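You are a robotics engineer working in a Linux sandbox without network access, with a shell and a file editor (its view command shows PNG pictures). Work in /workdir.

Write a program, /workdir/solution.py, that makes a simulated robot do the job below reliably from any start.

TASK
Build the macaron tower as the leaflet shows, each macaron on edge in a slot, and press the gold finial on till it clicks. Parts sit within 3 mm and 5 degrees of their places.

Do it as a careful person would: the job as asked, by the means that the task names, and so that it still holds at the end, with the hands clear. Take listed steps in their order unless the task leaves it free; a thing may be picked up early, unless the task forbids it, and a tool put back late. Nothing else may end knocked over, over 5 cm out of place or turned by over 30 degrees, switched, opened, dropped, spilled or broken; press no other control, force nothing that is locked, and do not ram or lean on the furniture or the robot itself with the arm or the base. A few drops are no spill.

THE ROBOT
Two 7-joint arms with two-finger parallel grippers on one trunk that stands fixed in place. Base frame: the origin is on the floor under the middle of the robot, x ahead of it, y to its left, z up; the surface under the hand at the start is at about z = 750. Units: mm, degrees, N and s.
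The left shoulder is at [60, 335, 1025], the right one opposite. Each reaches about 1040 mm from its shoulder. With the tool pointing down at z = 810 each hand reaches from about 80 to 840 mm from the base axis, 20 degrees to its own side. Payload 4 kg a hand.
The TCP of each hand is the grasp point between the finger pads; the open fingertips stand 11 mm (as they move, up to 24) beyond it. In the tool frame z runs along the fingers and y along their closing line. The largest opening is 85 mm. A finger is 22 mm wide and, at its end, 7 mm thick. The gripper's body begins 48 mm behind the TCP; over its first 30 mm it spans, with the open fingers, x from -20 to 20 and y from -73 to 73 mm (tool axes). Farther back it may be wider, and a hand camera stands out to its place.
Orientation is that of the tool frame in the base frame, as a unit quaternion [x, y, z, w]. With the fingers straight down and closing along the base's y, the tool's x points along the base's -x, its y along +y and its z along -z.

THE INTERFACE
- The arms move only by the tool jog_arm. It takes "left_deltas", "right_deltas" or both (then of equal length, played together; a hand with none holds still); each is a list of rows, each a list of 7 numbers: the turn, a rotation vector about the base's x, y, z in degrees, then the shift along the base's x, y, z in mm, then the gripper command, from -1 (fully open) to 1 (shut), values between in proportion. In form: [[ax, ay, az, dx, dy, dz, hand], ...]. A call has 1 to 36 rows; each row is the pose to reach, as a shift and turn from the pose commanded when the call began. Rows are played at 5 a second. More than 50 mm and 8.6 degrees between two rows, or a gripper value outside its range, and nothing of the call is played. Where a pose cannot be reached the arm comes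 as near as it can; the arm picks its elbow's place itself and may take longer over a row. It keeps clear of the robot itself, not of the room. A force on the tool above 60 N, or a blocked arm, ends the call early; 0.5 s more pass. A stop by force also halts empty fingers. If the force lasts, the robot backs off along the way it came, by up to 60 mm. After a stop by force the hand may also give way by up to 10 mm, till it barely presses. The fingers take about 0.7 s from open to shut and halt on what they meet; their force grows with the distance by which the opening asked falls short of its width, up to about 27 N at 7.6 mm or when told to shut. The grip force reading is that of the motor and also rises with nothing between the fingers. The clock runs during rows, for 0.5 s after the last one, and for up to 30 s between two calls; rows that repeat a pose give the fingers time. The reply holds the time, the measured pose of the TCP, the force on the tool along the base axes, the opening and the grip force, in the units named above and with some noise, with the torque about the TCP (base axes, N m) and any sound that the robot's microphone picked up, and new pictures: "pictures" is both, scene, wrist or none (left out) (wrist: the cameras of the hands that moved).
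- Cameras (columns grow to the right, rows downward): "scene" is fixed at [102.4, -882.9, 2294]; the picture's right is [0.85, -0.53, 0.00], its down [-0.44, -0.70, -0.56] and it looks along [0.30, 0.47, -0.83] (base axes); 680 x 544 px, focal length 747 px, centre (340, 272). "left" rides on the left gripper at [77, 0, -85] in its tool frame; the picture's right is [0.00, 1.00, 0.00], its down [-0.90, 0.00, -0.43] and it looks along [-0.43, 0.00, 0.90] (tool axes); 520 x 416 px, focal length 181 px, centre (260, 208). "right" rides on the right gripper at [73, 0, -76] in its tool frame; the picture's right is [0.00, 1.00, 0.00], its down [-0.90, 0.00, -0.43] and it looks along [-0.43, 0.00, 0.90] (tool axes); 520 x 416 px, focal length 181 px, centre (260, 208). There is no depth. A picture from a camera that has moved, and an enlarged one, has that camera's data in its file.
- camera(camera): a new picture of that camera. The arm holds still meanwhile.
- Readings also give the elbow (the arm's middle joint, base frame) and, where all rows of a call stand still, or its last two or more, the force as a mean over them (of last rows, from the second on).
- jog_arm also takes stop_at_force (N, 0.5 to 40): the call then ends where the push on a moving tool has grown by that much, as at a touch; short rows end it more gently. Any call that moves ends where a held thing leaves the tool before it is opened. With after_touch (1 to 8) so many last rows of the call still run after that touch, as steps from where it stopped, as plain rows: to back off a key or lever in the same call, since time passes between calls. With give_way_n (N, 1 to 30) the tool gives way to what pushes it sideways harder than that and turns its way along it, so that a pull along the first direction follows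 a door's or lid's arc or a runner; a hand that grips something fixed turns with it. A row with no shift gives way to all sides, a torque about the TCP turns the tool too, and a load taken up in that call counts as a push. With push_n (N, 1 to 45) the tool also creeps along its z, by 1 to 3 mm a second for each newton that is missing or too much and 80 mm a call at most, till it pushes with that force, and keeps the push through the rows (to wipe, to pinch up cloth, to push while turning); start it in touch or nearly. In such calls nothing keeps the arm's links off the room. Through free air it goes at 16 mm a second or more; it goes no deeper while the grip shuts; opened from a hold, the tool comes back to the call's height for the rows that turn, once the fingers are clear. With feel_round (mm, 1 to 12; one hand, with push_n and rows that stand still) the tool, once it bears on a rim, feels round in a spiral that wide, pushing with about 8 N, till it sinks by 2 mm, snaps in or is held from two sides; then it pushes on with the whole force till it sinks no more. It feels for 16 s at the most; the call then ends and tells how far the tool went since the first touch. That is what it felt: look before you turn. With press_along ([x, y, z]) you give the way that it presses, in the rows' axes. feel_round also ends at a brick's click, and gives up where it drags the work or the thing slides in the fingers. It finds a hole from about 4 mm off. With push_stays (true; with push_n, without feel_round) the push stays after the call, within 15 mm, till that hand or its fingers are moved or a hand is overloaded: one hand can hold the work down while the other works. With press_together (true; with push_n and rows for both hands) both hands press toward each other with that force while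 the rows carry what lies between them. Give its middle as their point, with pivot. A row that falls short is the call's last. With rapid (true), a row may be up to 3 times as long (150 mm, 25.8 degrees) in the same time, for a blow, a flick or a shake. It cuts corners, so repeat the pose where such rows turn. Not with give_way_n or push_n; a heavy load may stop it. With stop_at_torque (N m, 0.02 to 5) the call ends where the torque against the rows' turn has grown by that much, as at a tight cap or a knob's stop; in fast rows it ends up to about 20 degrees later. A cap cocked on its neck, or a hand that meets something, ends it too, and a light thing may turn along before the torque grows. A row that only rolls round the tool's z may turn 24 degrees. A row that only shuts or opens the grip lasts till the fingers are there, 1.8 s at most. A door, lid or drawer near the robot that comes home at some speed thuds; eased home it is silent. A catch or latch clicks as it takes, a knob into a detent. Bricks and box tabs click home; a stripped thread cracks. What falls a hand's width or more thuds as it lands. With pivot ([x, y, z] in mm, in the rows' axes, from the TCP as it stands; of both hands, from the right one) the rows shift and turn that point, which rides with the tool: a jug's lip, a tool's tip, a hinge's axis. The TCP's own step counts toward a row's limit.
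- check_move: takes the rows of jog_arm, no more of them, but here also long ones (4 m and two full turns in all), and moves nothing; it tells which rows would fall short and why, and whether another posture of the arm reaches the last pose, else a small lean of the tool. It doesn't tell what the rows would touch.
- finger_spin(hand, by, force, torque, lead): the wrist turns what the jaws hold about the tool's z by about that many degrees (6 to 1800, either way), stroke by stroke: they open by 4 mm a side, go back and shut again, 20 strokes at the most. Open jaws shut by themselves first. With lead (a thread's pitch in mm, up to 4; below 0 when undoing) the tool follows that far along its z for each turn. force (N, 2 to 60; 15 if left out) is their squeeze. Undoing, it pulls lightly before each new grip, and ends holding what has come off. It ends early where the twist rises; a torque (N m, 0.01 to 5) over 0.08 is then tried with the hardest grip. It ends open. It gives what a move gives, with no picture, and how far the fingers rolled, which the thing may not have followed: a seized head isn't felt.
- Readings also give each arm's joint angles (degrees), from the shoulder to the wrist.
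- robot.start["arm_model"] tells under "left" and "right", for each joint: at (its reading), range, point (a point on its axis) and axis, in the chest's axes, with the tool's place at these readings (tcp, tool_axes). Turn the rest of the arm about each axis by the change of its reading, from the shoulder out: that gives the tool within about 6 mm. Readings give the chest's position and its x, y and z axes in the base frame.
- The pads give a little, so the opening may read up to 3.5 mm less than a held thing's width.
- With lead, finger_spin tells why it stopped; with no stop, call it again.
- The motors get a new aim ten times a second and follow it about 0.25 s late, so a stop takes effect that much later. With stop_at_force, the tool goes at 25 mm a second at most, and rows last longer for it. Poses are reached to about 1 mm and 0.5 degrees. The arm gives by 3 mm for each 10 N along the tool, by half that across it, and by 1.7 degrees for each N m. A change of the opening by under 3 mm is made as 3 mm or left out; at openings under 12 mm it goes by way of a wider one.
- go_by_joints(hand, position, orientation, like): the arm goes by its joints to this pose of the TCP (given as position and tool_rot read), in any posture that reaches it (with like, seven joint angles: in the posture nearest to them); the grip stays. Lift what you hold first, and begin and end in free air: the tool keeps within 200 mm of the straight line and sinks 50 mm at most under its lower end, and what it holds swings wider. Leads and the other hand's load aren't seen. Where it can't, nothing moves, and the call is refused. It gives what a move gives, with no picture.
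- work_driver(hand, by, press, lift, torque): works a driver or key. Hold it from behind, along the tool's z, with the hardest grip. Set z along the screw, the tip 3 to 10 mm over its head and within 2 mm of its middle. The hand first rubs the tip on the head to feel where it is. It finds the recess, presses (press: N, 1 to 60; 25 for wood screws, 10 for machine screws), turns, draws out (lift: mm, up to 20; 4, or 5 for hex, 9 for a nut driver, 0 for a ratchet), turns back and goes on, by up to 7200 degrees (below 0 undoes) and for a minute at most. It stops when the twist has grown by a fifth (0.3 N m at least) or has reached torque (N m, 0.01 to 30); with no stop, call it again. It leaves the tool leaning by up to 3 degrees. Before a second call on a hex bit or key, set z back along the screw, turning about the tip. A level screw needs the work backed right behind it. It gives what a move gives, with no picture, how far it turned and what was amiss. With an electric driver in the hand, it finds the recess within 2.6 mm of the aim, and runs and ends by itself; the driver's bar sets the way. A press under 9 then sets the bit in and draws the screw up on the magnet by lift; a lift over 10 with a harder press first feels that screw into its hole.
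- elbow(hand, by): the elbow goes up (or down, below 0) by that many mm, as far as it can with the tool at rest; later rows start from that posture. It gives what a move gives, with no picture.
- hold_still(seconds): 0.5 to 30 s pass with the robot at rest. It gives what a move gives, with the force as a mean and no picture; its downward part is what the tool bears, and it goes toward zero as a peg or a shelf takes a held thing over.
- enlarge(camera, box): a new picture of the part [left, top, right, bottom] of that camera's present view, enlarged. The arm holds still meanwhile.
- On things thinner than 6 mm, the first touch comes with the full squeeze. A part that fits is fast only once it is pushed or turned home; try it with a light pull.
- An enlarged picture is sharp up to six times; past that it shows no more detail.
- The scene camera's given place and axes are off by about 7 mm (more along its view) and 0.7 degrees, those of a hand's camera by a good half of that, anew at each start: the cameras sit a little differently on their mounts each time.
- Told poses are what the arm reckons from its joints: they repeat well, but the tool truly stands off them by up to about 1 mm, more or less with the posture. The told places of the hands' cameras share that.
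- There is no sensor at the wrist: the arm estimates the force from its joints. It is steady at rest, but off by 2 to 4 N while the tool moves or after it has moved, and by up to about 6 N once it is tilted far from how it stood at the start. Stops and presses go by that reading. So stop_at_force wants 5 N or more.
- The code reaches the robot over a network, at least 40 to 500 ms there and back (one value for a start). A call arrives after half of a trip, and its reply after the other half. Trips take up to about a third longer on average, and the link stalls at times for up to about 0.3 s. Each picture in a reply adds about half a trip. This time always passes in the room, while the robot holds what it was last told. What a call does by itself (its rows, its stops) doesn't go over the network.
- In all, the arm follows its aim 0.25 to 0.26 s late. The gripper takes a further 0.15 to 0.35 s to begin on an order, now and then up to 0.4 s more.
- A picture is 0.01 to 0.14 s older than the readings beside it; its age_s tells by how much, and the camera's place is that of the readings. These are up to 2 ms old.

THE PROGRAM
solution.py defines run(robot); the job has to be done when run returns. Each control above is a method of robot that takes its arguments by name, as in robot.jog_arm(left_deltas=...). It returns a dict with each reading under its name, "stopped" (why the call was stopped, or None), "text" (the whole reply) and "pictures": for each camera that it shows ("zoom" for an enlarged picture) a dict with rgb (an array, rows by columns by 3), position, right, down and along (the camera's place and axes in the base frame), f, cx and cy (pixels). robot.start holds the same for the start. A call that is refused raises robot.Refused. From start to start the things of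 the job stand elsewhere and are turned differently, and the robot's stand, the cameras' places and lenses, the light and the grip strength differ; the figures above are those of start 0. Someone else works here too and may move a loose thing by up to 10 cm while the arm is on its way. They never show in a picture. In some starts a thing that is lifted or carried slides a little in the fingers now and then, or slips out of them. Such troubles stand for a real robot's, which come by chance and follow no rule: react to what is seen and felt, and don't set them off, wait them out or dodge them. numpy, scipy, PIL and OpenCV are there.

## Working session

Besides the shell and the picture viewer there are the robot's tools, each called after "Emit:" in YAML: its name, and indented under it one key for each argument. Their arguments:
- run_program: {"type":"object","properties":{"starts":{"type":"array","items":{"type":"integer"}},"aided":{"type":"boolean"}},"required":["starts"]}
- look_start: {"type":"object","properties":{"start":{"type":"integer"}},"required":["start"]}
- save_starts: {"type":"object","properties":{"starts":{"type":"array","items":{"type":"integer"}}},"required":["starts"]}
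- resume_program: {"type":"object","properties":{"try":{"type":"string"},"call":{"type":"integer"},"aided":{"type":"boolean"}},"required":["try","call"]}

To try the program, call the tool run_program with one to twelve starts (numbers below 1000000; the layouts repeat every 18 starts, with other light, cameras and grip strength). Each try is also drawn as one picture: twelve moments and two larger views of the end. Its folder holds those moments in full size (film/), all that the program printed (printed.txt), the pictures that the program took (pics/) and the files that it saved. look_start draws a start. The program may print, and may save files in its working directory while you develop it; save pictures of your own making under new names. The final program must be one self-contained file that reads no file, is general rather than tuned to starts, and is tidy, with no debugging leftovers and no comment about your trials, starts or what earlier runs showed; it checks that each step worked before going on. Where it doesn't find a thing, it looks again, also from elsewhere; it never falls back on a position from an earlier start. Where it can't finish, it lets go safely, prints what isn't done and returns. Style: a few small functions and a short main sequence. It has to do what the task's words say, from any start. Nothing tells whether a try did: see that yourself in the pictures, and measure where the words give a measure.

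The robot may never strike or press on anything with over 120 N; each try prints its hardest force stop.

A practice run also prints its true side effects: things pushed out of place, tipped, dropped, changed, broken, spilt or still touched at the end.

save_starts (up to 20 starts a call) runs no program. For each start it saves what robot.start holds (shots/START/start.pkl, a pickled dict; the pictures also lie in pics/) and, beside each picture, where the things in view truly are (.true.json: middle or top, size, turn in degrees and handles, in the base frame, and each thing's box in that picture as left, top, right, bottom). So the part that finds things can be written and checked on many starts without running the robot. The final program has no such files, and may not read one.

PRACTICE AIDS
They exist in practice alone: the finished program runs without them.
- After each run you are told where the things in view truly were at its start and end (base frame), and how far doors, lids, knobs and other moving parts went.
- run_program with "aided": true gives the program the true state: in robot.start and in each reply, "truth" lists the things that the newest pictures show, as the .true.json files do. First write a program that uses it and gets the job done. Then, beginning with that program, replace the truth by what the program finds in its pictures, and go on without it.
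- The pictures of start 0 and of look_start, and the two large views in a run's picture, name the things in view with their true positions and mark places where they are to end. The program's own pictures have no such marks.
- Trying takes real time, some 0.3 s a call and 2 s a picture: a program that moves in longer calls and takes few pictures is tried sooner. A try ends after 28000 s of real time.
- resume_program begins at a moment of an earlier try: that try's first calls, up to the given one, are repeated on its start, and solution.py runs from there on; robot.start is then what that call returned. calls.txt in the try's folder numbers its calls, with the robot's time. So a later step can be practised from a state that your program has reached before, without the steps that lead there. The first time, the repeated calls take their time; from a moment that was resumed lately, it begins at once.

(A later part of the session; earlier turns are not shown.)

```bash
cd /workdir && sed -n 1,420p solution.py
```

```text
"""Builds the macaron tower, guided by the hand cameras. Units: mm, degrees, N. Poses are 4 x 4 matrices."""
from dataclasses import dataclass, replace
from itertools import product

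import cv2
import numpy as np
from scipy.ndimage import map_coordinates, maximum_filter
from scipy.optimize import linear_sum_assignment
from scipy.spatial.transform import Rotation

X, Y, Z = np.eye(3)
TABLE = 750.0
AREA = (220, 1010), (-660, 660)  # where on the table to look for parts


class Trouble(Exception):
    """A step did not come off."""


# ---------------------------------------------------------------- geometry

def unit(v):
    return v / (np.linalg.norm(v, axis=-1, keepdims=True) + 1e-9)


def dot(a, b):
    return np.sum(a * b, axis=-1)


def twist(a, b, axis):
    """The angle from a to b about the axis."""
    return np.degrees(np.arctan2(dot(np.cross(a, b), axis), dot(a, b)))


def frame(axes=np.eye(3), origin=np.zeros(3)):
    pose = np.zeros(np.broadcast_shapes(np.shape(axes)[:-2], np.shape(origin)[:-1]) + (4, 4))
    pose[..., :3, :3], pose[..., :3, 3], pose[..., 3, 3] = axes, origin, 1
    return pose


def shift(by):
    return frame(origin=by)


def turn(axis, degrees):
    return frame(Rotation.from_rotvec(np.multiply.outer(degrees, axis), degrees=True).as_matrix())


def nudged(pose, by):
    """The pose shifted by by[:3] and turned about its own origin by by[3:], both along the outer axes."""
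    return frame(Rotation.from_rotvec(by[3:], degrees=True).as_matrix() @ pose[:3, :3], pose[:3, 3] + by[:3])


def offset(start, end):
    """The nudge that takes one pose to the other."""
    return np.r_[end[:3, 3] - start[:3, 3], Rotation.from_matrix(end[:3, :3] @ start[:3, :3].T).as_rotvec(degrees=True)]


def raised(pose, height):
    return shift(max(height - pose[2, 3], 0) * Z) @ pose


def apply(pose, points):
    return points @ pose[:3, :3].T + pose[:3, 3]


def circle(radius, height, count=48):
    angles = np.linspace(0, 2 * np.pi, count, endpoint=False)
    return np.c_[radius * np.cos(angles), radius * np.sin(angles), np.full(count, height)]


def solid(*profile):
    """Points on a convex body of revolution, from its (radius, height) profile."""
    return np.vstack([circle(radius, height) for radius, height in profile])


def box(xs, ys, zs, spacing=np.inf):
    """A grid of points that fills a box; by default its corners."""
    ticks = [np.linspace(a, b, 2 + int(abs(b - a) / spacing)) for a, b in (xs, ys, zs)]
    return np.stack(np.meshgrid(*ticks), -1).reshape(-1, 3)


inverse = np.linalg.inv


# ---------------------------------------------------------------- the parts

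HUB, PEG, STOREY = 20, 13, 64  # over a plate's face: its hub, the peg on that, and the next plate
SEAT, THICKNESS = 20, 26  # a macaron's radius and thickness
PLAY = 2  # how far it can shift to either side in a slot
RACK, WALL = 10, 16  # the height of a rack's floor, and of a slot's side walls
SLOT_WALLS = [((-14, 14), (15, 18.5), (0, WALL)), ((-14, 14), (-15, -18.5), (0, WALL)),
              ((18, 21), (-14, 14), (0, 12)), ((-18, -21), (-14, 14), (0, 12))]


@dataclass(eq=False)
class Kind:
    name: str
    colour: str
    solids: list  # convex pieces about the part's z
    grip: float  # where on that axis the fingers take it
    width: float  # its diameter there
    stances: list  # ways to rest on the table, the handiest first: (tilt of its axis, height of its grip point)
    length: float = 0  # from end to end
    drop: float = 0  # how far it may fall into its place
    slots: tuple = ()  # plates only: what each slot holds, their distance from the middle, and the gold ring's radius
    slot_radius: float = 0
    ring: float = 0


@dataclass(eq=False)
class Part:
    kind: Kind
    pose: np.ndarray

    def bodies(self):
        return [apply(self.pose, body) for body in self.kind.solids]

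    def grip_point(self):
        return apply(self.pose, self.kind.grip * Z)


def macaron(colour):
    shell = [(20.4, 3), (20.4, 5.5), (19.8, 8), (17.7, 10.5), (12, 12.7), (5, 13.5)]
    body = solid(*shell, *[(radius, -height) for radius, height in shell])
    return Kind(f"{colour} macaron", colour, [body], 0, 40.8, [(90, SEAT), (0, THICKNESS / 2)], THICKNESS, drop=4)


def plate(name, foot, slots, slot_radius, ring):
    """A plate's origin is the middle of its face, and its x points at a slot."""
    solids = [solid((ring + 1.5, -4), (ring + 1.5, 0)), solid((15, 0), (15, HUB)), solid((7.5, HUB), (7.5, HUB + PEG))]
    return Kind(name, "ring", solids, HUB + PEG, 15, [(0, foot + HUB + PEG)],
                slots=(None,) * slots, slot_radius=slot_radius, ring=ring)


PURPLE, TEAL, WHITE = MACARONS = [macaron(colour) for colour in ("purple", "teal", "white")]
BASE = plate("base", 14.2, 5, 70, 95.5)
LARGE = plate("large tier", 4.2, 4, 54, 79.5)
SMALL = plate("small tier", 4.2, 3, 40, 64.4)
COLUMN = Kind("column", "gold", [solid((12.4, 0), (12.4, 40)), solid((7.3, 40), (7.3, 51), (5.8, 53))],
              26, 26, [(0, 26), (90, 13)], 53)
BALL = solid(*[(15.5 * np.cos(angle), 42.5 + 15.5 * np.sin(angle)) for angle in np.linspace(-1.5, 1.5, 15)])
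FINIAL = Kind("finial", "gold", [solid((12.5, 0), (12.5, 18.5), (11.5, 19.5)), solid((7, 19.5), (6.5, 30)), BALL],
              42.5, 31, [(0, 42.5), (86, 15.5)], 58)
LEAFLET = [BASE] + [PURPLE] * 5 + [COLUMN, LARGE] + [TEAL] * 4 + [COLUMN, SMALL] + [WHITE] * 3 + [FINIAL]


def slot_frames(kind):
    return turn(Z, np.linspace(0, 360, len(kind.slots), endpoint=False)) @ shift(kind.slot_radius * X)


def resting(kind, stance, spot, heading):
    """The pose of a part at rest in this stance, with its grip point over a spot on the table."""
    tilt, height = stance
    return shift(np.r_[spot[:2], TABLE + height]) @ turn(Z, heading) @ turn(Y, tilt) @ shift(-kind.grip * Z)


def look_alikes(kind):
    """The turns after which a part looks the same."""
    spins = turn(Z, np.linspace(0, 360, len(kind.slots) or 72, endpoint=False))
    return np.r_[spins, spins @ turn(X, 180)] if kind in MACARONS else spins


def finger_tip(gap):
    """How far the fingertips stand beyond the TCP."""
    return 24 - 13 * max(0, (gap - 15) / 70) ** 2


def hand_boxes(gap, opened):
    """Boxes in the tool frame that the hand fills between two openings; the first six are the fingers'."""
    tip, near, far = finger_tip(gap), gap / 2, opened / 2
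    finger = [(11, far + 7.5, tip - 12, tip), (11.5, far + 14, tip - 38, tip - 12), (20, far + 34, -75, tip - 38)]
    boxes = [((-x, x), (side * near, side * y), (z0, z1)) for x, y, z0, z1 in finger for side in (1, -1)]
    body, camera = ((-62, 45), (-60, 60), (-130, -62)), ((50, 108), (-25, 25), (-130, -68))
    wrist = (-52, 90), (-55, 55), (-200, -130)
    return boxes + [body, camera, wrist]


# ---------------------------------------------------------------- seeing

# A fit's leeway along and about the axes: of the tool for a held part, else of the robot's base.
AT_REST, TUMBLED = (10, 10, .1, .1, .1, 15), (10, 10, 15, 20, 20, 20)
JUST_SET, IN_HAND, BY_THE_PEG = (2, 2, 1, 3, 3, 4), (3, .3, 3, 1, 8, 1), (3, .3, 3, 3, 8, 10)


def ramp(value, low, high):
    return np.clip((value - low) / (high - low), 0, 1)


def yellowness(warm, green):
    return ramp(green - .06 * warm, .015, .05)


# How much a pixel looks like each thing, by its brightness and its red-blue and green-magenta tints (table: 1, 0, 0).
LOOKS = {
    "purple": lambda light, warm, green: ramp(-green, .08, .28) * ramp(-warm, -.1, .05),
    "teal": lambda light, warm, green: ramp(-warm, .1, .4) * ramp(green, .05, .15),
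    "white": lambda light, warm, green: (ramp(warm * light, .04, .085) * ramp(-warm, -.36, -.22)
                                         * ramp(-abs(green), -.09, -.05)),
    "gold": lambda light, warm, green: ramp(warm * np.sqrt(light), .1, .4) * yellowness(warm, green),
    "gilt": lambda light, warm, green: ramp(warm * np.sqrt(light), .1, .5) * (.6 + .4 * yellowness(warm, green)),
    "wood": lambda light, warm, green: ramp(warm, .2, .4) * ramp(-abs(green - .03), -.11, -.05),
    "ring": lambda light, warm, green: ramp(warm, 0, .6),
    "wall": lambda light, warm, green: 4 * np.log(light),
}


class View:
    """A hand camera's picture. The mount's error and the table's colour are taken out; hidden bodies are masked."""

    def __init__(self, picture, eye, grey, hidden):
        axes = Rotation.from_matrix(np.c_[picture["right"], picture["down"], picture["along"]]).as_matrix()
        self.pose = frame(axes, picture["position"]) @ eye
        self.focal, self.centre = picture["f"], np.array([picture["cx"], picture["cy"]])
        self.rgb = cv2.GaussianBlur(np.float32(picture["rgb"]), (0, 0), 1) / grey
        self.maps = {"clear": np.ones(self.rgb.shape[:2], np.float32)}
        for body in hidden:
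            cv2.fillConvexPoly(self.maps["clear"], cv2.convexHull(np.int32(self.project(body))), 0)

    def depth(self, points):
        return np.maximum((points - self.pose[:3, 3]) @ self.pose[:3, 2], 5)

    def project(self, points):
        sideways = (points - self.pose[:3, 3]) @ self.pose[:3, :2]
        return self.centre + self.focal * sideways / self.depth(points)[..., None]

    def behind(self, point, height):
        """Where the line of sight through a point comes to this height."""
        camera = self.pose[:3, 3]
        return camera + (point - camera) * (height - camera[2]) / (point[2] - camera[2])

    def sample(self, name, pixels):
        if name not in self.maps:
            red, green, blue = np.moveaxis(self.rgb, -1, 0)
            light = (red + green + blue) / 3 + .05
            self.maps[name] = LOOKS[name](light, (red - blue) / light, (green - (red + blue) / 2) / light)
        return map_coordinates(self.maps[name], [pixels[..., 1] - .5, pixels[..., 0] - .5], order=1)


def silhouette(view, kind, pose):
    """Points and tangents along a part's outline as this view sees it, in the part's frame."""
    shadows = [np.float32(view.project(apply(pose, body))) for body in kind.solids]
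    hulls = [cv2.convexHull(shadow, returnPoints=False)[:, 0] for shadow in shadows]
    found = []
    for body, shadow, hull in zip(kind.solids, shadows, hulls):
        loop = np.r_[hull, hull[0]]
        run = np.r_[0, np.cumsum(np.linalg.norm(np.diff(shadow[loop], axis=0), axis=1))]
        stops = np.arange(0, run[-1], 2 * view.focal / view.depth(pose[:3, 3]))
        points, ahead = (np.stack([np.interp(stops + d, run, c) for c in body[loop].T], 1) for d in (0, .1))
        for point, next_point, pixel in zip(points, ahead, view.project(apply(pose, points))):
            if all(s is shadow or cv2.pointPolygonTest(s[h], tuple(pixel), True) < -3 for s, h in zip(shadows, hulls)):
                found.append((point, unit(next_point - point)))
    return np.array(found).reshape(-1, 2, 3).transpose(1, 0, 2)


def lines(view, kind, pose):
    """What shows where a part is: (look, pattern across the line, its half width, points, tangents) for each line."""
    if kind.slots:
        ring = circle(kind.ring, 0, 160)
        found = [("ring", "ridge", 2.6, ring, unit(np.cross(Z, ring)))]
        crests = np.vstack([np.linspace((-9, y, WALL), (9, y, WALL), 6) for y in (-16.3, 16.3)])
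        filling = np.array([(-7, 0, 38.7), (0, 0, 40), (7, 0, 38.7)])
        for slot, held in zip(slot_frames(kind), kind.slots):
            *sign, points = (held.colour, "groove", 4, filling) if held else ("wall", "ridge", 1.6, crests)
            found.append((*sign, apply(slot, points), np.tile(slot[:3, 0], (len(points), 1))))
        return found
    look = "gilt" if kind.colour == "gold" else kind.colour  # at its outline, gold takes on the tints around it
    found = [(look, "edge", .8, *silhouette(view, kind, pose))]
    if kind in MACARONS:
        filling = circle(20, 0, 72)
        facing = dot(unit(filling), unit(apply(inverse(pose), view.pose[:3, 3]) - filling)) > .35
        found.append((kind.colour, "groove", 4, filling[facing], unit(np.cross(Z, filling[facing]))))
    return found


def match(view, kind, pose, reach):
    """Searches across the part's lines. Gives their points, the pixels found, the normals (mm a pixel) and the hits."""
    found, steps = [], np.linspace(-reach, reach, 41)
    for look, pattern, half, points, tangents in lines(view, kind, pose):
        pixels = view.project(apply(pose, points))
        normals = unit(view.project(apply(pose, points + tangents)) - pixels) @ [[0, -1], [1, 0]]
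        scale = view.focal / view.depth(apply(pose, points))[:, None]
        def across(name, by):
            return view.sample(name, pixels[:, None] + ((steps + by) * scale)[..., None] * normals[:, None])
        before, middle, after = across(look, -half), across(look, 0), across(look, half)
        response = {"edge": before - after, "ridge": middle - np.maximum(before, after),
                    "groove": np.minimum(before, after) - middle}[pattern]
        best = np.argmax(response * (1 - .4 * (steps / reach) ** 2), 1)
        peak = response[np.arange(len(best)), best]
        weight = np.maximum(response - .5 * peak[:, None], 1e-9) * (abs(steps - steps[best, None]) < half + .3)
        pixels = pixels + (weight @ steps / weight.sum(1))[:, None] * scale * normals
        seen = across("clear", 0)[:, 10:31].min(1) > .5
        found.append([column[seen] for column in (points, pixels, normals / scale, peak > .12)])
    return [np.concatenate(column) for column in zip(*found)]


def misses(view, pose, matched):
    """How far the lines' points lie off what was found, in mm."""
    points, pixels, normals, hits = matched
    return dot(view.project(apply(pose, points)) - pixels, normals)[hits]


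def agreement(view, kind, pose):
    """The share of the part's lines that the picture bears out."""
    matched = match(view, kind, pose, 2)
    return np.sum(abs(misses(view, pose, matched)) < .8) / max(len(matched[0]), 30)


def solve(errors, guess, spreads, tolerance):
    """A robust Gauss-Newton step on parameters that are expected within these spreads of zero."""
    error = errors(guess)
    slopes = np.stack([(errors(guess + .01 * e) - error) / .01 for e in np.eye(len(guess))], 1)
    prior, step = 1 / np.square(spreads), np.zeros(len(guess))
    for _ in range(8):
        weighted = slopes.T / (1 + ((error + slopes @ step) / tolerance) ** 2)
        step = -np.linalg.solve(weighted @ slopes + np.diag(prior), weighted @ error + prior * guess)
    return guess + step


def fit(view, kind, pose, spreads, axes=np.eye(4)):
    """Fits a part near this pose; spreads is its leeway along and about the axes. Gives the pose and its agreement."""
    def posed(by):
        return axes @ nudged(inverse(axes) @ pose @ shift(kind.grip * Z), by) @ shift(-kind.grip * Z)
    by = np.zeros(6)
    for reach in (9, 7, 5, 3, 2):
        matched = match(view, kind, posed(by), reach)
        by = solve(lambda b: misses(view, posed(b), matched), by, spreads, reach / 5)
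    return posed(by), agreement(view, kind, posed(by))


def from_above(view, look, height, cell=2):
    """A look as a map of the level plane at this height, with the places of its cells."""
    places = np.stack(np.meshgrid(*[np.arange(*span, cell) for span in AREA], [height], indexing="ij"), -1)[:, :, 0]
    pixels = view.project(places)
    return np.float32(view.sample(look, pixels) * view.sample("clear", pixels)), places


def blobs(view, colour):
    """Places where something of this colour and about a macaron's size may be, the likeliest first."""
    chart, places = from_above(view, colour, TABLE + 28)
    chart = cv2.GaussianBlur(chart, (0, 0), 4.5) - cv2.GaussianBlur(chart, (0, 0), 14)
    peaks = (chart == maximum_filter(chart, 17)) & (chart > .2)
    return places[peaks][np.argsort(-chart[peaks])]


def find_racks(view):
    """The outlines of the wooden racks, or of as much of them as is in view."""
    chart, places = from_above(view, "wood", TABLE + RACK)
    contours, _ = cv2.findContours(np.uint8(chart > .5), cv2.RETR_EXTERNAL, cv2.CHAIN_APPROX_SIMPLE)
    hulls = [cv2.convexHull(contour)[:, 0] for contour in contours]
    return [places[hull[:, 1], hull[:, 0]] for hull in hulls if cv2.contourArea(hull) > 1200]


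def stands_out(view, part):
    """Whether the part is in full view and its colour ends at its outline."""
    outline = view.project(apply(part.pose, silhouette(view, part.kind, part.pose)[0]))
    inside, outside = (view.sample(part.kind.colour, outline + by * (outline - outline.mean(0))) for by in (-.4, .3))
    return view.sample("clear", outline).mean() > .9 and np.mean(inside - outside) > .4


def likeliest_ring(view, kind, height):
    chart, places = from_above(view, "ring", height)
    ridges = np.minimum(cv2.morphologyEx(chart, cv2.MORPH_TOPHAT, np.ones((5, 5))), .15)
    radii = 2 * np.hypot(*np.mgrid[-56:57, -56:57])
    pattern = np.exp(-((radii - kind.ring) / 3) ** 2) - .5 * np.exp(-((abs(radii - kind.ring) - 8) / 3) ** 2)
    votes = cv2.filter2D(ridges, -1, np.float32(pattern), borderType=cv2.BORDER_CONSTANT)
    return places[np.unravel_index(votes.argmax(), votes.shape)]


def best_fit(view, guesses, spreads):
    """Fits each guessed part and gives the one that agrees best, with its share."""
    fits = [(guess.kind, *fit(view, guess.kind, guess.pose, spreads)) for guess in guesses]
    kind, pose, share = max(fits, key=lambda found: found[2])
    return Part(kind, pose), share


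def spun(part):
    """Guesses for a part: a plate's ring fits at any turn, so its slots are looked for all round."""
    steps = 18 // len(part.kind.slots) if part.kind.slots else 0
    return [Part(part.kind, part.pose @ turn(Z, 10 * step)) for step in sorted(range(-steps, steps + 1), key=abs)]


def locate(view, guesses, leeway=AT_REST, aslant=False):
    """The best fit of a part at rest; or, where that is poor and aslant is set, of one that lies on something."""
    part, share = best_fit(view, guesses, leeway)
    if aslant and share < (.75 if part.kind.slots else .6):
        tumbled, better = best_fit(view, guesses, TUMBLED)
        in_view = view.sample("clear", view.project(tumbled.bodies()[0])).mean() > .75
        at_hand = TABLE + 8 < tumbled.grip_point()[2] < TABLE + 220
        other_plate = tumbled.kind.slots and tumbled.pose[2, 2] > np.cos(np.radians(3))  # fits too, at another height
        if better > max(share + .15, .6) and at_hand and in_view and not other_plate:
            return tumbled, better
    return part, share


# ---------------------------------------------------------------- the arms

IDLE, GENTLE = .4, 1.1  # grip forces: the most that empty fingers read, and enough to hold a macaron


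def pointing(position, heading, lean=0):
    """A tool pose that points down, then leans toward its camera, which lies toward the heading."""
    return shift(np.asarray(position, float)) @ turn(Z, heading) @ turn(Y, -np.asarray(lean)) @ turn(X, 180)


def seen_end_on(kind, ways, angle=25):
    """Whether, at these tool poses in its frame, the camera looks too nearly along a gold part to tell its tilt."""
    return (kind.colour == "gold") & (abs(ways[..., 2, :3] @ unit(np.array([-77, 0, 100]))) > np.cos(np.radians(angle)))


class Arm:
    def __init__(self, robot, side):
        self.robot, self.side = robot, side
        self.mirror = np.array([1, 1 if side == "left" else -1, 1])
        self.model, self.chest = robot.start["arm_model"][side], np.array(robot.start["chest position"])
        root, shoulder, _, elbow, _, wrist, _ = np.array(self.model["point"])
        self.shoulder = np.r_[root[:2], shoulder[2]] + self.chest
        self.links = np.linalg.norm([elbow - shoulder, wrist - elbow, self.model["tcp"] - wrist], axis=1)
        self.eye, self.grey = np.eye(4), None  # the camera's error on its mount, and the table's colour in it
        self.held = None  # a part, with its pose in the tool frame
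```

```bash
cd /workdir && sed -n 420,800p solution.py
```

```text
        self.held = None  # a part, with its pose in the tool frame
        self.opening, self.clicked = 85, False
        self.read(robot.start)

    def read(self, reply):
        axes = Rotation.from_quat(reply[f"{self.side}_tool_rot"]).as_matrix()
        self.pose = frame(axes, reply[f"{self.side}_position"])
        self.gap, self.squeeze = reply[f"{self.side}_finger_gap"], reply[f"{self.side}_grip_force"]
        self.stopped = reply.get("stopped") or ""
        self.clicked |= any(sound in str(reply.get("heard")) for sound in ("click", "snap"))

    def is_at(self, pose):
        return np.linalg.norm(offset(self.pose, pose)) < 3

    def wrist(self, poses):
        return poses[..., :3, 3] - self.links[2] * poses[..., :3, 2]

    def joints(self, poses):
        """The joint angles for these tool poses with the elbow straight up, away from the wall."""
        upper, fore, _ = self.links
        _, closing, tool = np.moveaxis(poses[..., :3, :3] * self.mirror[:, None] * self.mirror, -1, 0)
        span = (self.wrist(poses) - self.shoulder) * self.mirror
        reach, ahead = np.linalg.norm(span, axis=-1, keepdims=True), unit(span)
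        cosine = np.clip((upper ** 2 + reach ** 2 - fore ** 2) / (2 * upper * reach), -.9999, .9999)
        hinge = unit(np.cross(Z, ahead))
        arm = cosine * ahead + np.sqrt(1 - cosine ** 2) * np.cross(ahead, hinge)
        forearm = unit(span - upper * arm)
        knuckle = unit(np.cross(forearm, tool))
        return np.stack([twist(hinge, Y, Z), twist(Z, arm, hinge), 0 * reach[..., 0], twist(arm, forearm, hinge),
                         twist(hinge, knuckle, forearm), twist(forearm, tool, knuckle),
                         twist(knuckle, -closing, tool)], -1)

    def pose_at(self, joints):
        pose = frame(np.transpose(self.model["tool_axes"]), self.model["tcp"])
        for point, axis, by in list(zip(self.model["point"], self.model["axis"], joints - self.model["at"]))[::-1]:
            pose = shift(point) @ turn(axis, by) @ shift(-np.array(point)) @ pose
        return shift(self.chest) @ pose

    def strain(self, poses):
        """How near these poses bring the arm to its limits: under 1 at ease, infinite beyond them."""
        used = abs(self.joints(poses) - [0, 45, 0, 80, 0, 64, 0]) / [70, 55, 1, 56, 140, 46, 160]
        inboard = self.wrist(poses) @ (Y * self.mirror) < (450 if self.side == "left" else 620)
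        return np.where((used.max(-1) < 1) & inboard, np.sum(used ** 6, -1) + .1 * np.sum(used ** 2, -1), np.inf)

    def within_reach(self, pose):
        """The pose, drawn toward the shoulder if the arm would be stretched."""
        span = self.wrist(pose) - self.shoulder
        excess = np.hypot(*span[:2]) - np.sqrt(max((sum(self.links[:2]) - 28) ** 2 - span[2] ** 2, 0))
        return shift(-max(excess, 0) * unit(span * [1, 1, 0])) @ pose

    def jog(self, pose, step=30, **options):
        """Goes straight to the pose; tells whether a touch that was asked for ended the move."""
        way = offset(self.pose, pose)
        count = int(min(34, 1 + max(np.linalg.norm(way[:3]) / step, np.linalg.norm(way[3:]) / 6)))
        return self.play([share * way for share in [*np.arange(1, count + 1) / count, 1]], **options)

    def play(self, nudges, **options):
        rows = np.array([[*by[3:], *by[:3], 1 - 2 * self.opening / 85] for by in nudges])
        return self.order(self.robot.jog_arm, **{f"{self.side}_deltas": rows.tolist()}, **options)

    def order(self, control, **arguments):
        """Calls a control and watches over the held part; tells whether a touch that was asked for ended the call."""
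        self.read(control(**arguments))
        slipped = "left the tool" in self.stopped
        if self.held and (slipped or self.squeeze < IDLE):
            self.squeeze = self.mean_squeeze()
            self.check_grip()
        if self.stopped and (self.held if slipped else "stop_at_force" not in arguments):
            raise Trouble(self.stopped)
        return bool(self.stopped)

    def rise(self, height):
        if self.pose[2, 3] < height - 3:
            self.jog(self.within_reach(raised(self.pose, height)))

    def swing(self, pose, splits=2):
        """Goes to the pose by the joints; where that is refused, in shorter stages."""
        joints = self.joints(pose)
        try:
            self.order(self.robot.go_by_joints, hand=self.side, position=pose[:3, 3].tolist(), like=joints.tolist(),
                       orientation=Rotation.from_matrix(pose[:3, :3]).as_quat().tolist())
        except self.robot.Refused:
            if splits:
                self.swing(self.pose_at((self.joints(self.pose) + joints) / 2), splits - 1)
                self.swing(pose, splits - 1)
            else:
                self.jog(pose)

    def travel(self, pose, height):
        """Goes to the pose from above, crossing the table no lower than this height."""
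        self.rise(height)
        self.swing(self.within_reach(raised(pose, height)))
        if not self.is_at(pose):
            self.jog(pose)

    def stay(self, rows, **options):
        self.play(np.zeros((rows, 6)), **options)

    def fingers(self, opening):
        self.opening = opening
        self.stay(2)

    def mean_squeeze(self):
        return np.mean([self.robot.hold_still(seconds=.5)[f"{self.side}_grip_force"] for _ in range(4)])

    def grip(self, kind, width):
        """Shuts on a part; tells whether it is between the fingers. The jaws would crush a macaron that is over
        a millimetre wider than asked, so they come at it again and again until they only just hold it."""
        if kind not in MACARONS:
            self.fingers(width - 9)
            return self.squeeze > 5 and abs(self.gap - width) < 4.5
        opening = width - .7
        for _ in range(16):
            self.fingers(opening + 3.5)
            self.fingers(opening)
            too_tight = self.stopped or self.squeeze > 6
            if not too_tight and self.mean_squeeze() > GENTLE:
                return True
            opening += .4 if too_tight else -.2
        return False

    def check_grip(self):
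        """Makes sure that the held part is still there and measures how it sits; tells whether much as before."""
        kind, before, share = self.held.kind, self.held.pose, 0
        pose = self.pose @ before
        if not seen_end_on(kind, inverse(before)):
            self.look()
            view = self.look_at(Part(kind, pose), masked=False)
            found, share = fit(view, kind, pose, BY_THE_PEG if kind.slots else IN_HAND, self.pose)
            slide = offset(pose @ shift(kind.grip * Z), found @ shift(kind.grip * Z))
            if share > max(agreement(view, kind, pose) + .05, .4) and (kind is not COLUMN or np.linalg.norm(slide) > 3):
                self.held.pose = inverse(self.pose) @ found
        if self.squeeze < IDLE and (share < .5 or kind not in MACARONS):
            self.held = None
            raise Trouble(f"the {kind.name} slipped out of the fingers")
        return np.linalg.norm(offset(before, self.held.pose)[3:]) < 10

    def view(self, picture, masked=True):
        hidden = [apply(self.pose, box(*sides)) for sides in hand_boxes(self.gap, self.gap)[:6]]
        hidden.append(apply(self.pose, box((-40, 24), (-45, 45), (-75, -45))))
        if self.held and masked:
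            hidden += [apply(self.pose, body) for body in self.held.bodies()]
        return View(picture, self.eye, self.grey, hidden)

    def look(self):
        self.picture = self.robot.camera(camera=self.side)["pictures"][self.side]
        return self.view(self.picture)

    def look_at(self, part, masked=True):
        """An enlarged view of the place of a part; look() comes first."""
        wide, size = self.view(self.picture), np.array(self.picture["rgb"].shape[1::-1])
        pixels, margin = wide.project(np.vstack(part.bodies())), 20 * wide.focal / wide.depth(part.pose[:3, 3])
        low, high = np.clip([pixels.min(0) - margin, pixels.max(0) + margin], 0, size)
        half = size / 2 * np.clip(max((high - low) / size), 1 / 6, .98)
        middle = np.clip((low + high) / 2, half, size - half)
        corners = [int(round(value)) for value in (*middle - half, *middle + half)]
        return self.view(self.robot.enlarge(camera=self.side, box=corners)["pictures"]["zoom"], masked)


# ---------------------------------------------------------------- planning

SLACK = 14  # how much wider than a part the fingers open
DEEPEST = 10  # how far at most they reach past its grip point


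class Relief:
    """The height of everything on the table, to the millimetre. The base comes first among the parts.
    The wall is taken to stand just left of them all, and the leaflet to lean away from just behind them."""
    CORNER = np.array([100, -900])

    def __init__(self, parts, racks, rack_slots):
        self.heights = np.full((1200, 1800), TABLE, np.float32)
        bodies = [body for part in parts for body in part.bodies()]
        behind, self.wall = self.cells(np.array([bodies[0][:, 0].max(), max(np.vstack(bodies)[:, 1].max() + 20, 515)]))
        for slot in rack_slots + [part.pose @ slot for part in parts for slot in slot_frames(part.kind)]:
            bodies += [apply(slot, box(*sides, 7)) for sides in SLOT_WALLS]
        layers = [(top, body[body[:, 2] > top - 2.1]) for body in bodies + racks
                  for top in np.arange(body[:, 2].max(), body[:, 2].min() - .1, -2)]
        for top, points in sorted(layers, key=lambda layer: layer[0]):
            cv2.fillConvexPoly(self.heights, cv2.convexHull(self.cells(points)[:, ::-1].copy()), top)
        self.heights = cv2.dilate(self.heights, cv2.getStructuringElement(cv2.MORPH_ELLIPSE, (5, 5)))
        rows = np.arange(len(self.heights), dtype=np.float32)[:, None]
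        foot = np.maximum(maximum_filter(np.max(rows * (self.heights > TABLE), 0), 200), behind) + 20
        self.heights = np.maximum(self.heights, TABLE + 1.7 * (rows - foot))
        self.heights[:, self.wall:] = 2000

    def cells(self, points):
        return np.int32(np.clip(np.rint(points[..., :2] - self.CORNER), 0, np.array(self.heights.shape) - 1))

    def widen(self, margin):
        self.heights[:, :self.wall] = cv2.dilate(self.heights[:, :self.wall], np.ones((2 * margin + 1,) * 2))

    def headroom(self, poses, width, load=()):
        """How far the hand, opening from this width, could sink from each pose before it or its load touches."""
        boxes = zip(hand_boxes(width + 10, width + SLACK), [4, 4, 8, 8, 16, 16, 22, 18, 36])
        hand = np.vstack([*(box(*sides, spacing) for sides, spacing in boxes), *load])
        points = hand @ np.swapaxes(poses[..., :3, :3], -1, -2) + poses[..., None, :3, 3]
        return np.min(points[..., 2] - self.heights[tuple(np.moveaxis(self.cells(points), -1, 0))], -1)

    def free_spot(self, radius):
        """The clear spot nearest to where both hands work with ease."""
        spots = box((400, 700), (-420, 420), (TABLE, TABLE), 10)
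        room = cv2.distanceTransform(np.uint8(self.heights < TABLE + 1), cv2.DIST_L2, 3)[tuple(self.cells(spots).T)]
        return spots[np.argmin(np.linalg.norm(spots[:, :2] - [450, 0], axis=1) + 20 * np.maximum(radius - room, 0))]


@dataclass
class Plan:
    cost: float
    arm: Arm = None
    part: Part = None
    grasp: np.ndarray = None  # the tool in the part's frame
    width: float = 0
    seat: int = 0


def grasps(part):
    """Ways to take a part, the better sort first: tool poses in its frame (fingertips at its axis), and the width."""
    kind, spins = part.kind, turn(Z, np.arange(0, 360, 5))
    across = (spins[::2, None] @ turn(Y, np.arange(0, 360, 5))).reshape(-1, 4, 4), kind.grip, kind.width
    endwise = np.r_[spins @ turn(X, 90), spins @ turn(X, -90)], 0 if kind in MACARONS else kind.length / 2, kind.length
    sorts = [endwise, across] if kind in MACARONS else [across] if kind.slots else [across, endwise]
    for turns, middle, width in sorts:
        rise = (part.pose @ turns)[:, 2]
        slope = .6 if kind.slots else min(abs(rise[:, 1]).min() + .06, .6)  # the most that the closing line may have
        usable = (abs(rise[:, 1]) < slope) & (rise[:, 2] < -.45)
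        yield shift(middle * Z) @ turns[usable] @ shift(-finger_tip(width) * Z), width


def effort(arm, tools):
    """The strain of working at these poses and of backing away from them, plus a dislike for leaning."""
    lean = np.degrees(np.arccos(np.clip(-tools[..., 2, 2], -1, 1)))
    steepest = np.where(tools[..., 2, 3] > TABLE + 90, 42, 65)  # a hand that leans far judges the tower's pegs badly
    strain = arm.strain(tools) + .3 * arm.strain(shift(60 * Z) @ tools)
    return strain + np.where(lean < steepest, (lean / 65) ** 2, np.inf)


def depth_left(relief, tools, width):
    """How much farther along its axis the open hand could go."""
    return (relief.headroom(tools, width) - 1.5) / np.maximum(-tools[..., 2, 2], .5)


def plan_move(arm, part, goals, relief):
    """The best grasp with which this arm can take the part and put it into one of the goal poses."""
    least = -2 if part.kind in MACARONS else 5.5
    for rank, (ways, width) in enumerate(grasps(part)):
        costs = effort(arm, part.pose @ ways) + 6 * rank + 2 * seen_end_on(part.kind, ways, 31)
        ways, costs = ways[np.isfinite(costs)], costs[np.isfinite(costs)]
        depths = np.minimum(depth_left(relief, part.pose @ ways, width), DEEPEST)
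        ways, costs, depths = ways[depths > least], costs[depths > least], depths[depths > least]
        costs = costs[:, None] + effort(arm, goals @ ways[:, None]) + .15 * (DEEPEST - depths[:, None])
        order = np.argsort(costs, axis=None)[:min(np.isfinite(costs).sum(), 3000)]
        for first in range(0, len(order), 250):
            way, goal = np.unravel_index(order[first:first + 250], costs.shape)
            releases = shift(part.kind.drop * Z) @ goals[goal] @ ways[way]
            depth = np.minimum(depths[way], depth_left(relief, releases, width))
            total = np.where(depth > least, costs[way, goal] + .15 * (depths[way] - depth), np.inf)
            best = total.argmin()
            if np.isfinite(total[best]):
                return Plan(total[best], arm, part, ways[way[best]] @ shift(depth[best] * Z), width)
    return Plan(np.inf)


def plan_carry(arm, pose, relief, ceiling):
    """Stops by which the arm carries its part to the pose straight and low, where a slip does least harm; or none."""
    relief.widen(20)
    load = [*arm.held.bodies(), box((-60, 60), (-60, 60), (-360, -200), 30)]  # the wrist counts too
    for height in np.arange(TABLE + 110, ceiling, 15):
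        start, end = raised(arm.pose, height), raised(pose, height)
        halfway = arm.pose_at((arm.joints(start) + arm.joints(end)) / 2)  # the wrist may have to turn the long way
        for stops in [start, end], [start, frame(halfway[:3, :3], (start + end)[:3, 3] / 2), end]:
            way = np.array([nudged(a, share * offset(a, b))
                            for a, b in zip(stops, stops[1:]) for share in np.linspace(0, 1, 30)])
            if np.isfinite(arm.strain(way)).all() and relief.headroom(way, arm.gap, load).min() > 20:
                return stops + [pose]
    return []


def plan_delivery(arm, goals, relief):
    """The index of the goal pose that this arm best gives the part it holds, or None."""
    tools = goals @ inverse(arm.held.pose)
    costs = effort(arm, tools)
    shortfall = np.maximum(-relief.headroom(tools, arm.gap), 0)
    costs = np.where(shortfall < arm.held.kind.drop + 2, costs + .5 * shortfall, np.inf)
    return costs.argmin() if np.isfinite(costs.min()) else None


# ---------------------------------------------------------------- finding the parts

# x, y toward the arm's own side, heading
LOOKOUTS = [(540, 100, -90), (540, 370, -90), (600, -20, 0), (640, 330, 0), (430, 200, -140)]
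# heading, tilt, lean, the base's place in the tool frame
CALIBRATION = [(-100, 15, 12, (45, 0, 160)), (100, 15, 12, (45, 0, 160)), (0, 30, 0, (20, 0, 160)),
               (0, 5, 0, (45, 90, 190)), (0, 5, 0, (45, -90, 190)), (0, 5, 0, (35, 0, 95))]


class Job:
    """What is known of the table."""

    def __init__(self, robot):
        self.arms = [Arm(robot, "left"), Arm(robot, "right")]
        self.refusal = robot.Refused
        self.tower, self.loose, self.racks = [], [], []
        self.taken = []  # the parts as they stood when they were picked up
        self.resets, self.finished = 0, False

    def top_plate(self):
        return [part for part in self.tower if part.kind.slots][-1]

    def skew(self):
        """How far the top plate is turned out of line with the base."""
        return twist(self.tower[0].pose[:3, 0], self.top_plate().pose[:3, 0], Z)

    def part_in(self, seat):
        """The part of the tower that sits in this seat of the top plate, or None."""
        place = (self.top_plate().pose @ seat)[:3, 3]
        return next((part for part in self.tower if np.linalg.norm(part.pose[:3, 3] - place) < 9), None)

    def to_do(self):
        """The kinds of the parts that the tower still lacks, in the leaflet's order."""
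        kinds = list(LEAFLET)
        for part in self.tower:
            kinds.remove(part.kind)
        return kinds

    def relief(self):
        racked = [part.pose for part in self.loose + self.taken if part.kind in MACARONS
                  and abs(part.pose[2, 2]) < .1 and abs(part.pose[2, 3] - TABLE - RACK - SEAT) < 3]
        slots = [shift(pose[:3, 3] - (SEAT - 2) * Z) @ turn(Z, twist(Y, pose[:3, 2], Z)) for pose in racked]
        return Relief(self.tower + self.loose, self.racks, slots)

    def safe_height(self):
        return max([TABLE + 70] + [part.bodies()[-1][:, 2].max() for part in self.tower]) + 115

    def missing(self, kind):
        return self.to_do().count(kind) > sum(part.kind is kind for part in self.loose)

    def park(self, arm):
        pose = pointing(arm.mirror * [370, 370, TABLE + 330], 0)
        if np.linalg.norm(offset(arm.pose, pose)) > 10:
            arm.travel(pose, self.safe_height())

    def go(self, arm, pose):
        self.park(next(other for other in self.arms if other is not arm))
        pose = arm.within_reach(pose)
        for stop in plan_carry(arm, pose, self.relief(), self.safe_height()) if arm.held else []:
            if not arm.is_at(stop):
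                arm.jog(stop)
        if not arm.is_at(pose):
            arm.travel(pose, self.safe_height())


def find_plate(arm, wide, kind, height, leeway=1, heading=0, aslant=False):
    guess = Part(kind, shift(likeliest_ring(wide, kind, height)) @ turn(Z, heading))
    part, share = locate(arm.look_at(guess), spun(guess), (10, 10, leeway, .1, .1, 15), aslant)
    return part if share > .55 else None


def floor_under(job, kind, view, point):
    """How high above the table a part stands that shows at this point: on the tower, in a rack, or not at all."""
    for plate in [part for part in job.tower if part.kind.slots][::-1]:
        if np.linalg.norm(view.behind(point, plate.pose[2, 3] + 15)[:2] - plate.pose[:2, 3]) < plate.kind.ring - 5:
            return plate.pose[2, 3] - TABLE
    in_rack = any(cv2.pointPolygonTest(np.float32(rack[:, :2]), tuple(point[:2]), True) > -15 for rack in job.racks)
    return RACK if in_rack and kind in MACARONS else 0


def identify(job, arm, wide, colour, point, aslant):
    """The part that shows as a blob of this colour at this point, or None."""
    guesses = []
    for kind in {kind for kind in LEAFLET if kind.colour == colour}:
        for tilt, height in kind.stances:
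            height += floor_under(job, kind, wide, point)
            for heading in range(0, 180 if kind in MACARONS else 360, 45) if tilt else [0]:
                guesses.append(Part(kind, resting(kind, (tilt, height), wide.behind(point, TABLE + height), heading)))
    view = arm.look_at(guesses[0])
    part, share = locate(view, guesses, AT_REST, aslant)
    return part if share > .5 and stands_out(view, part) else None


def take_stock(job, arm, aslant):
```

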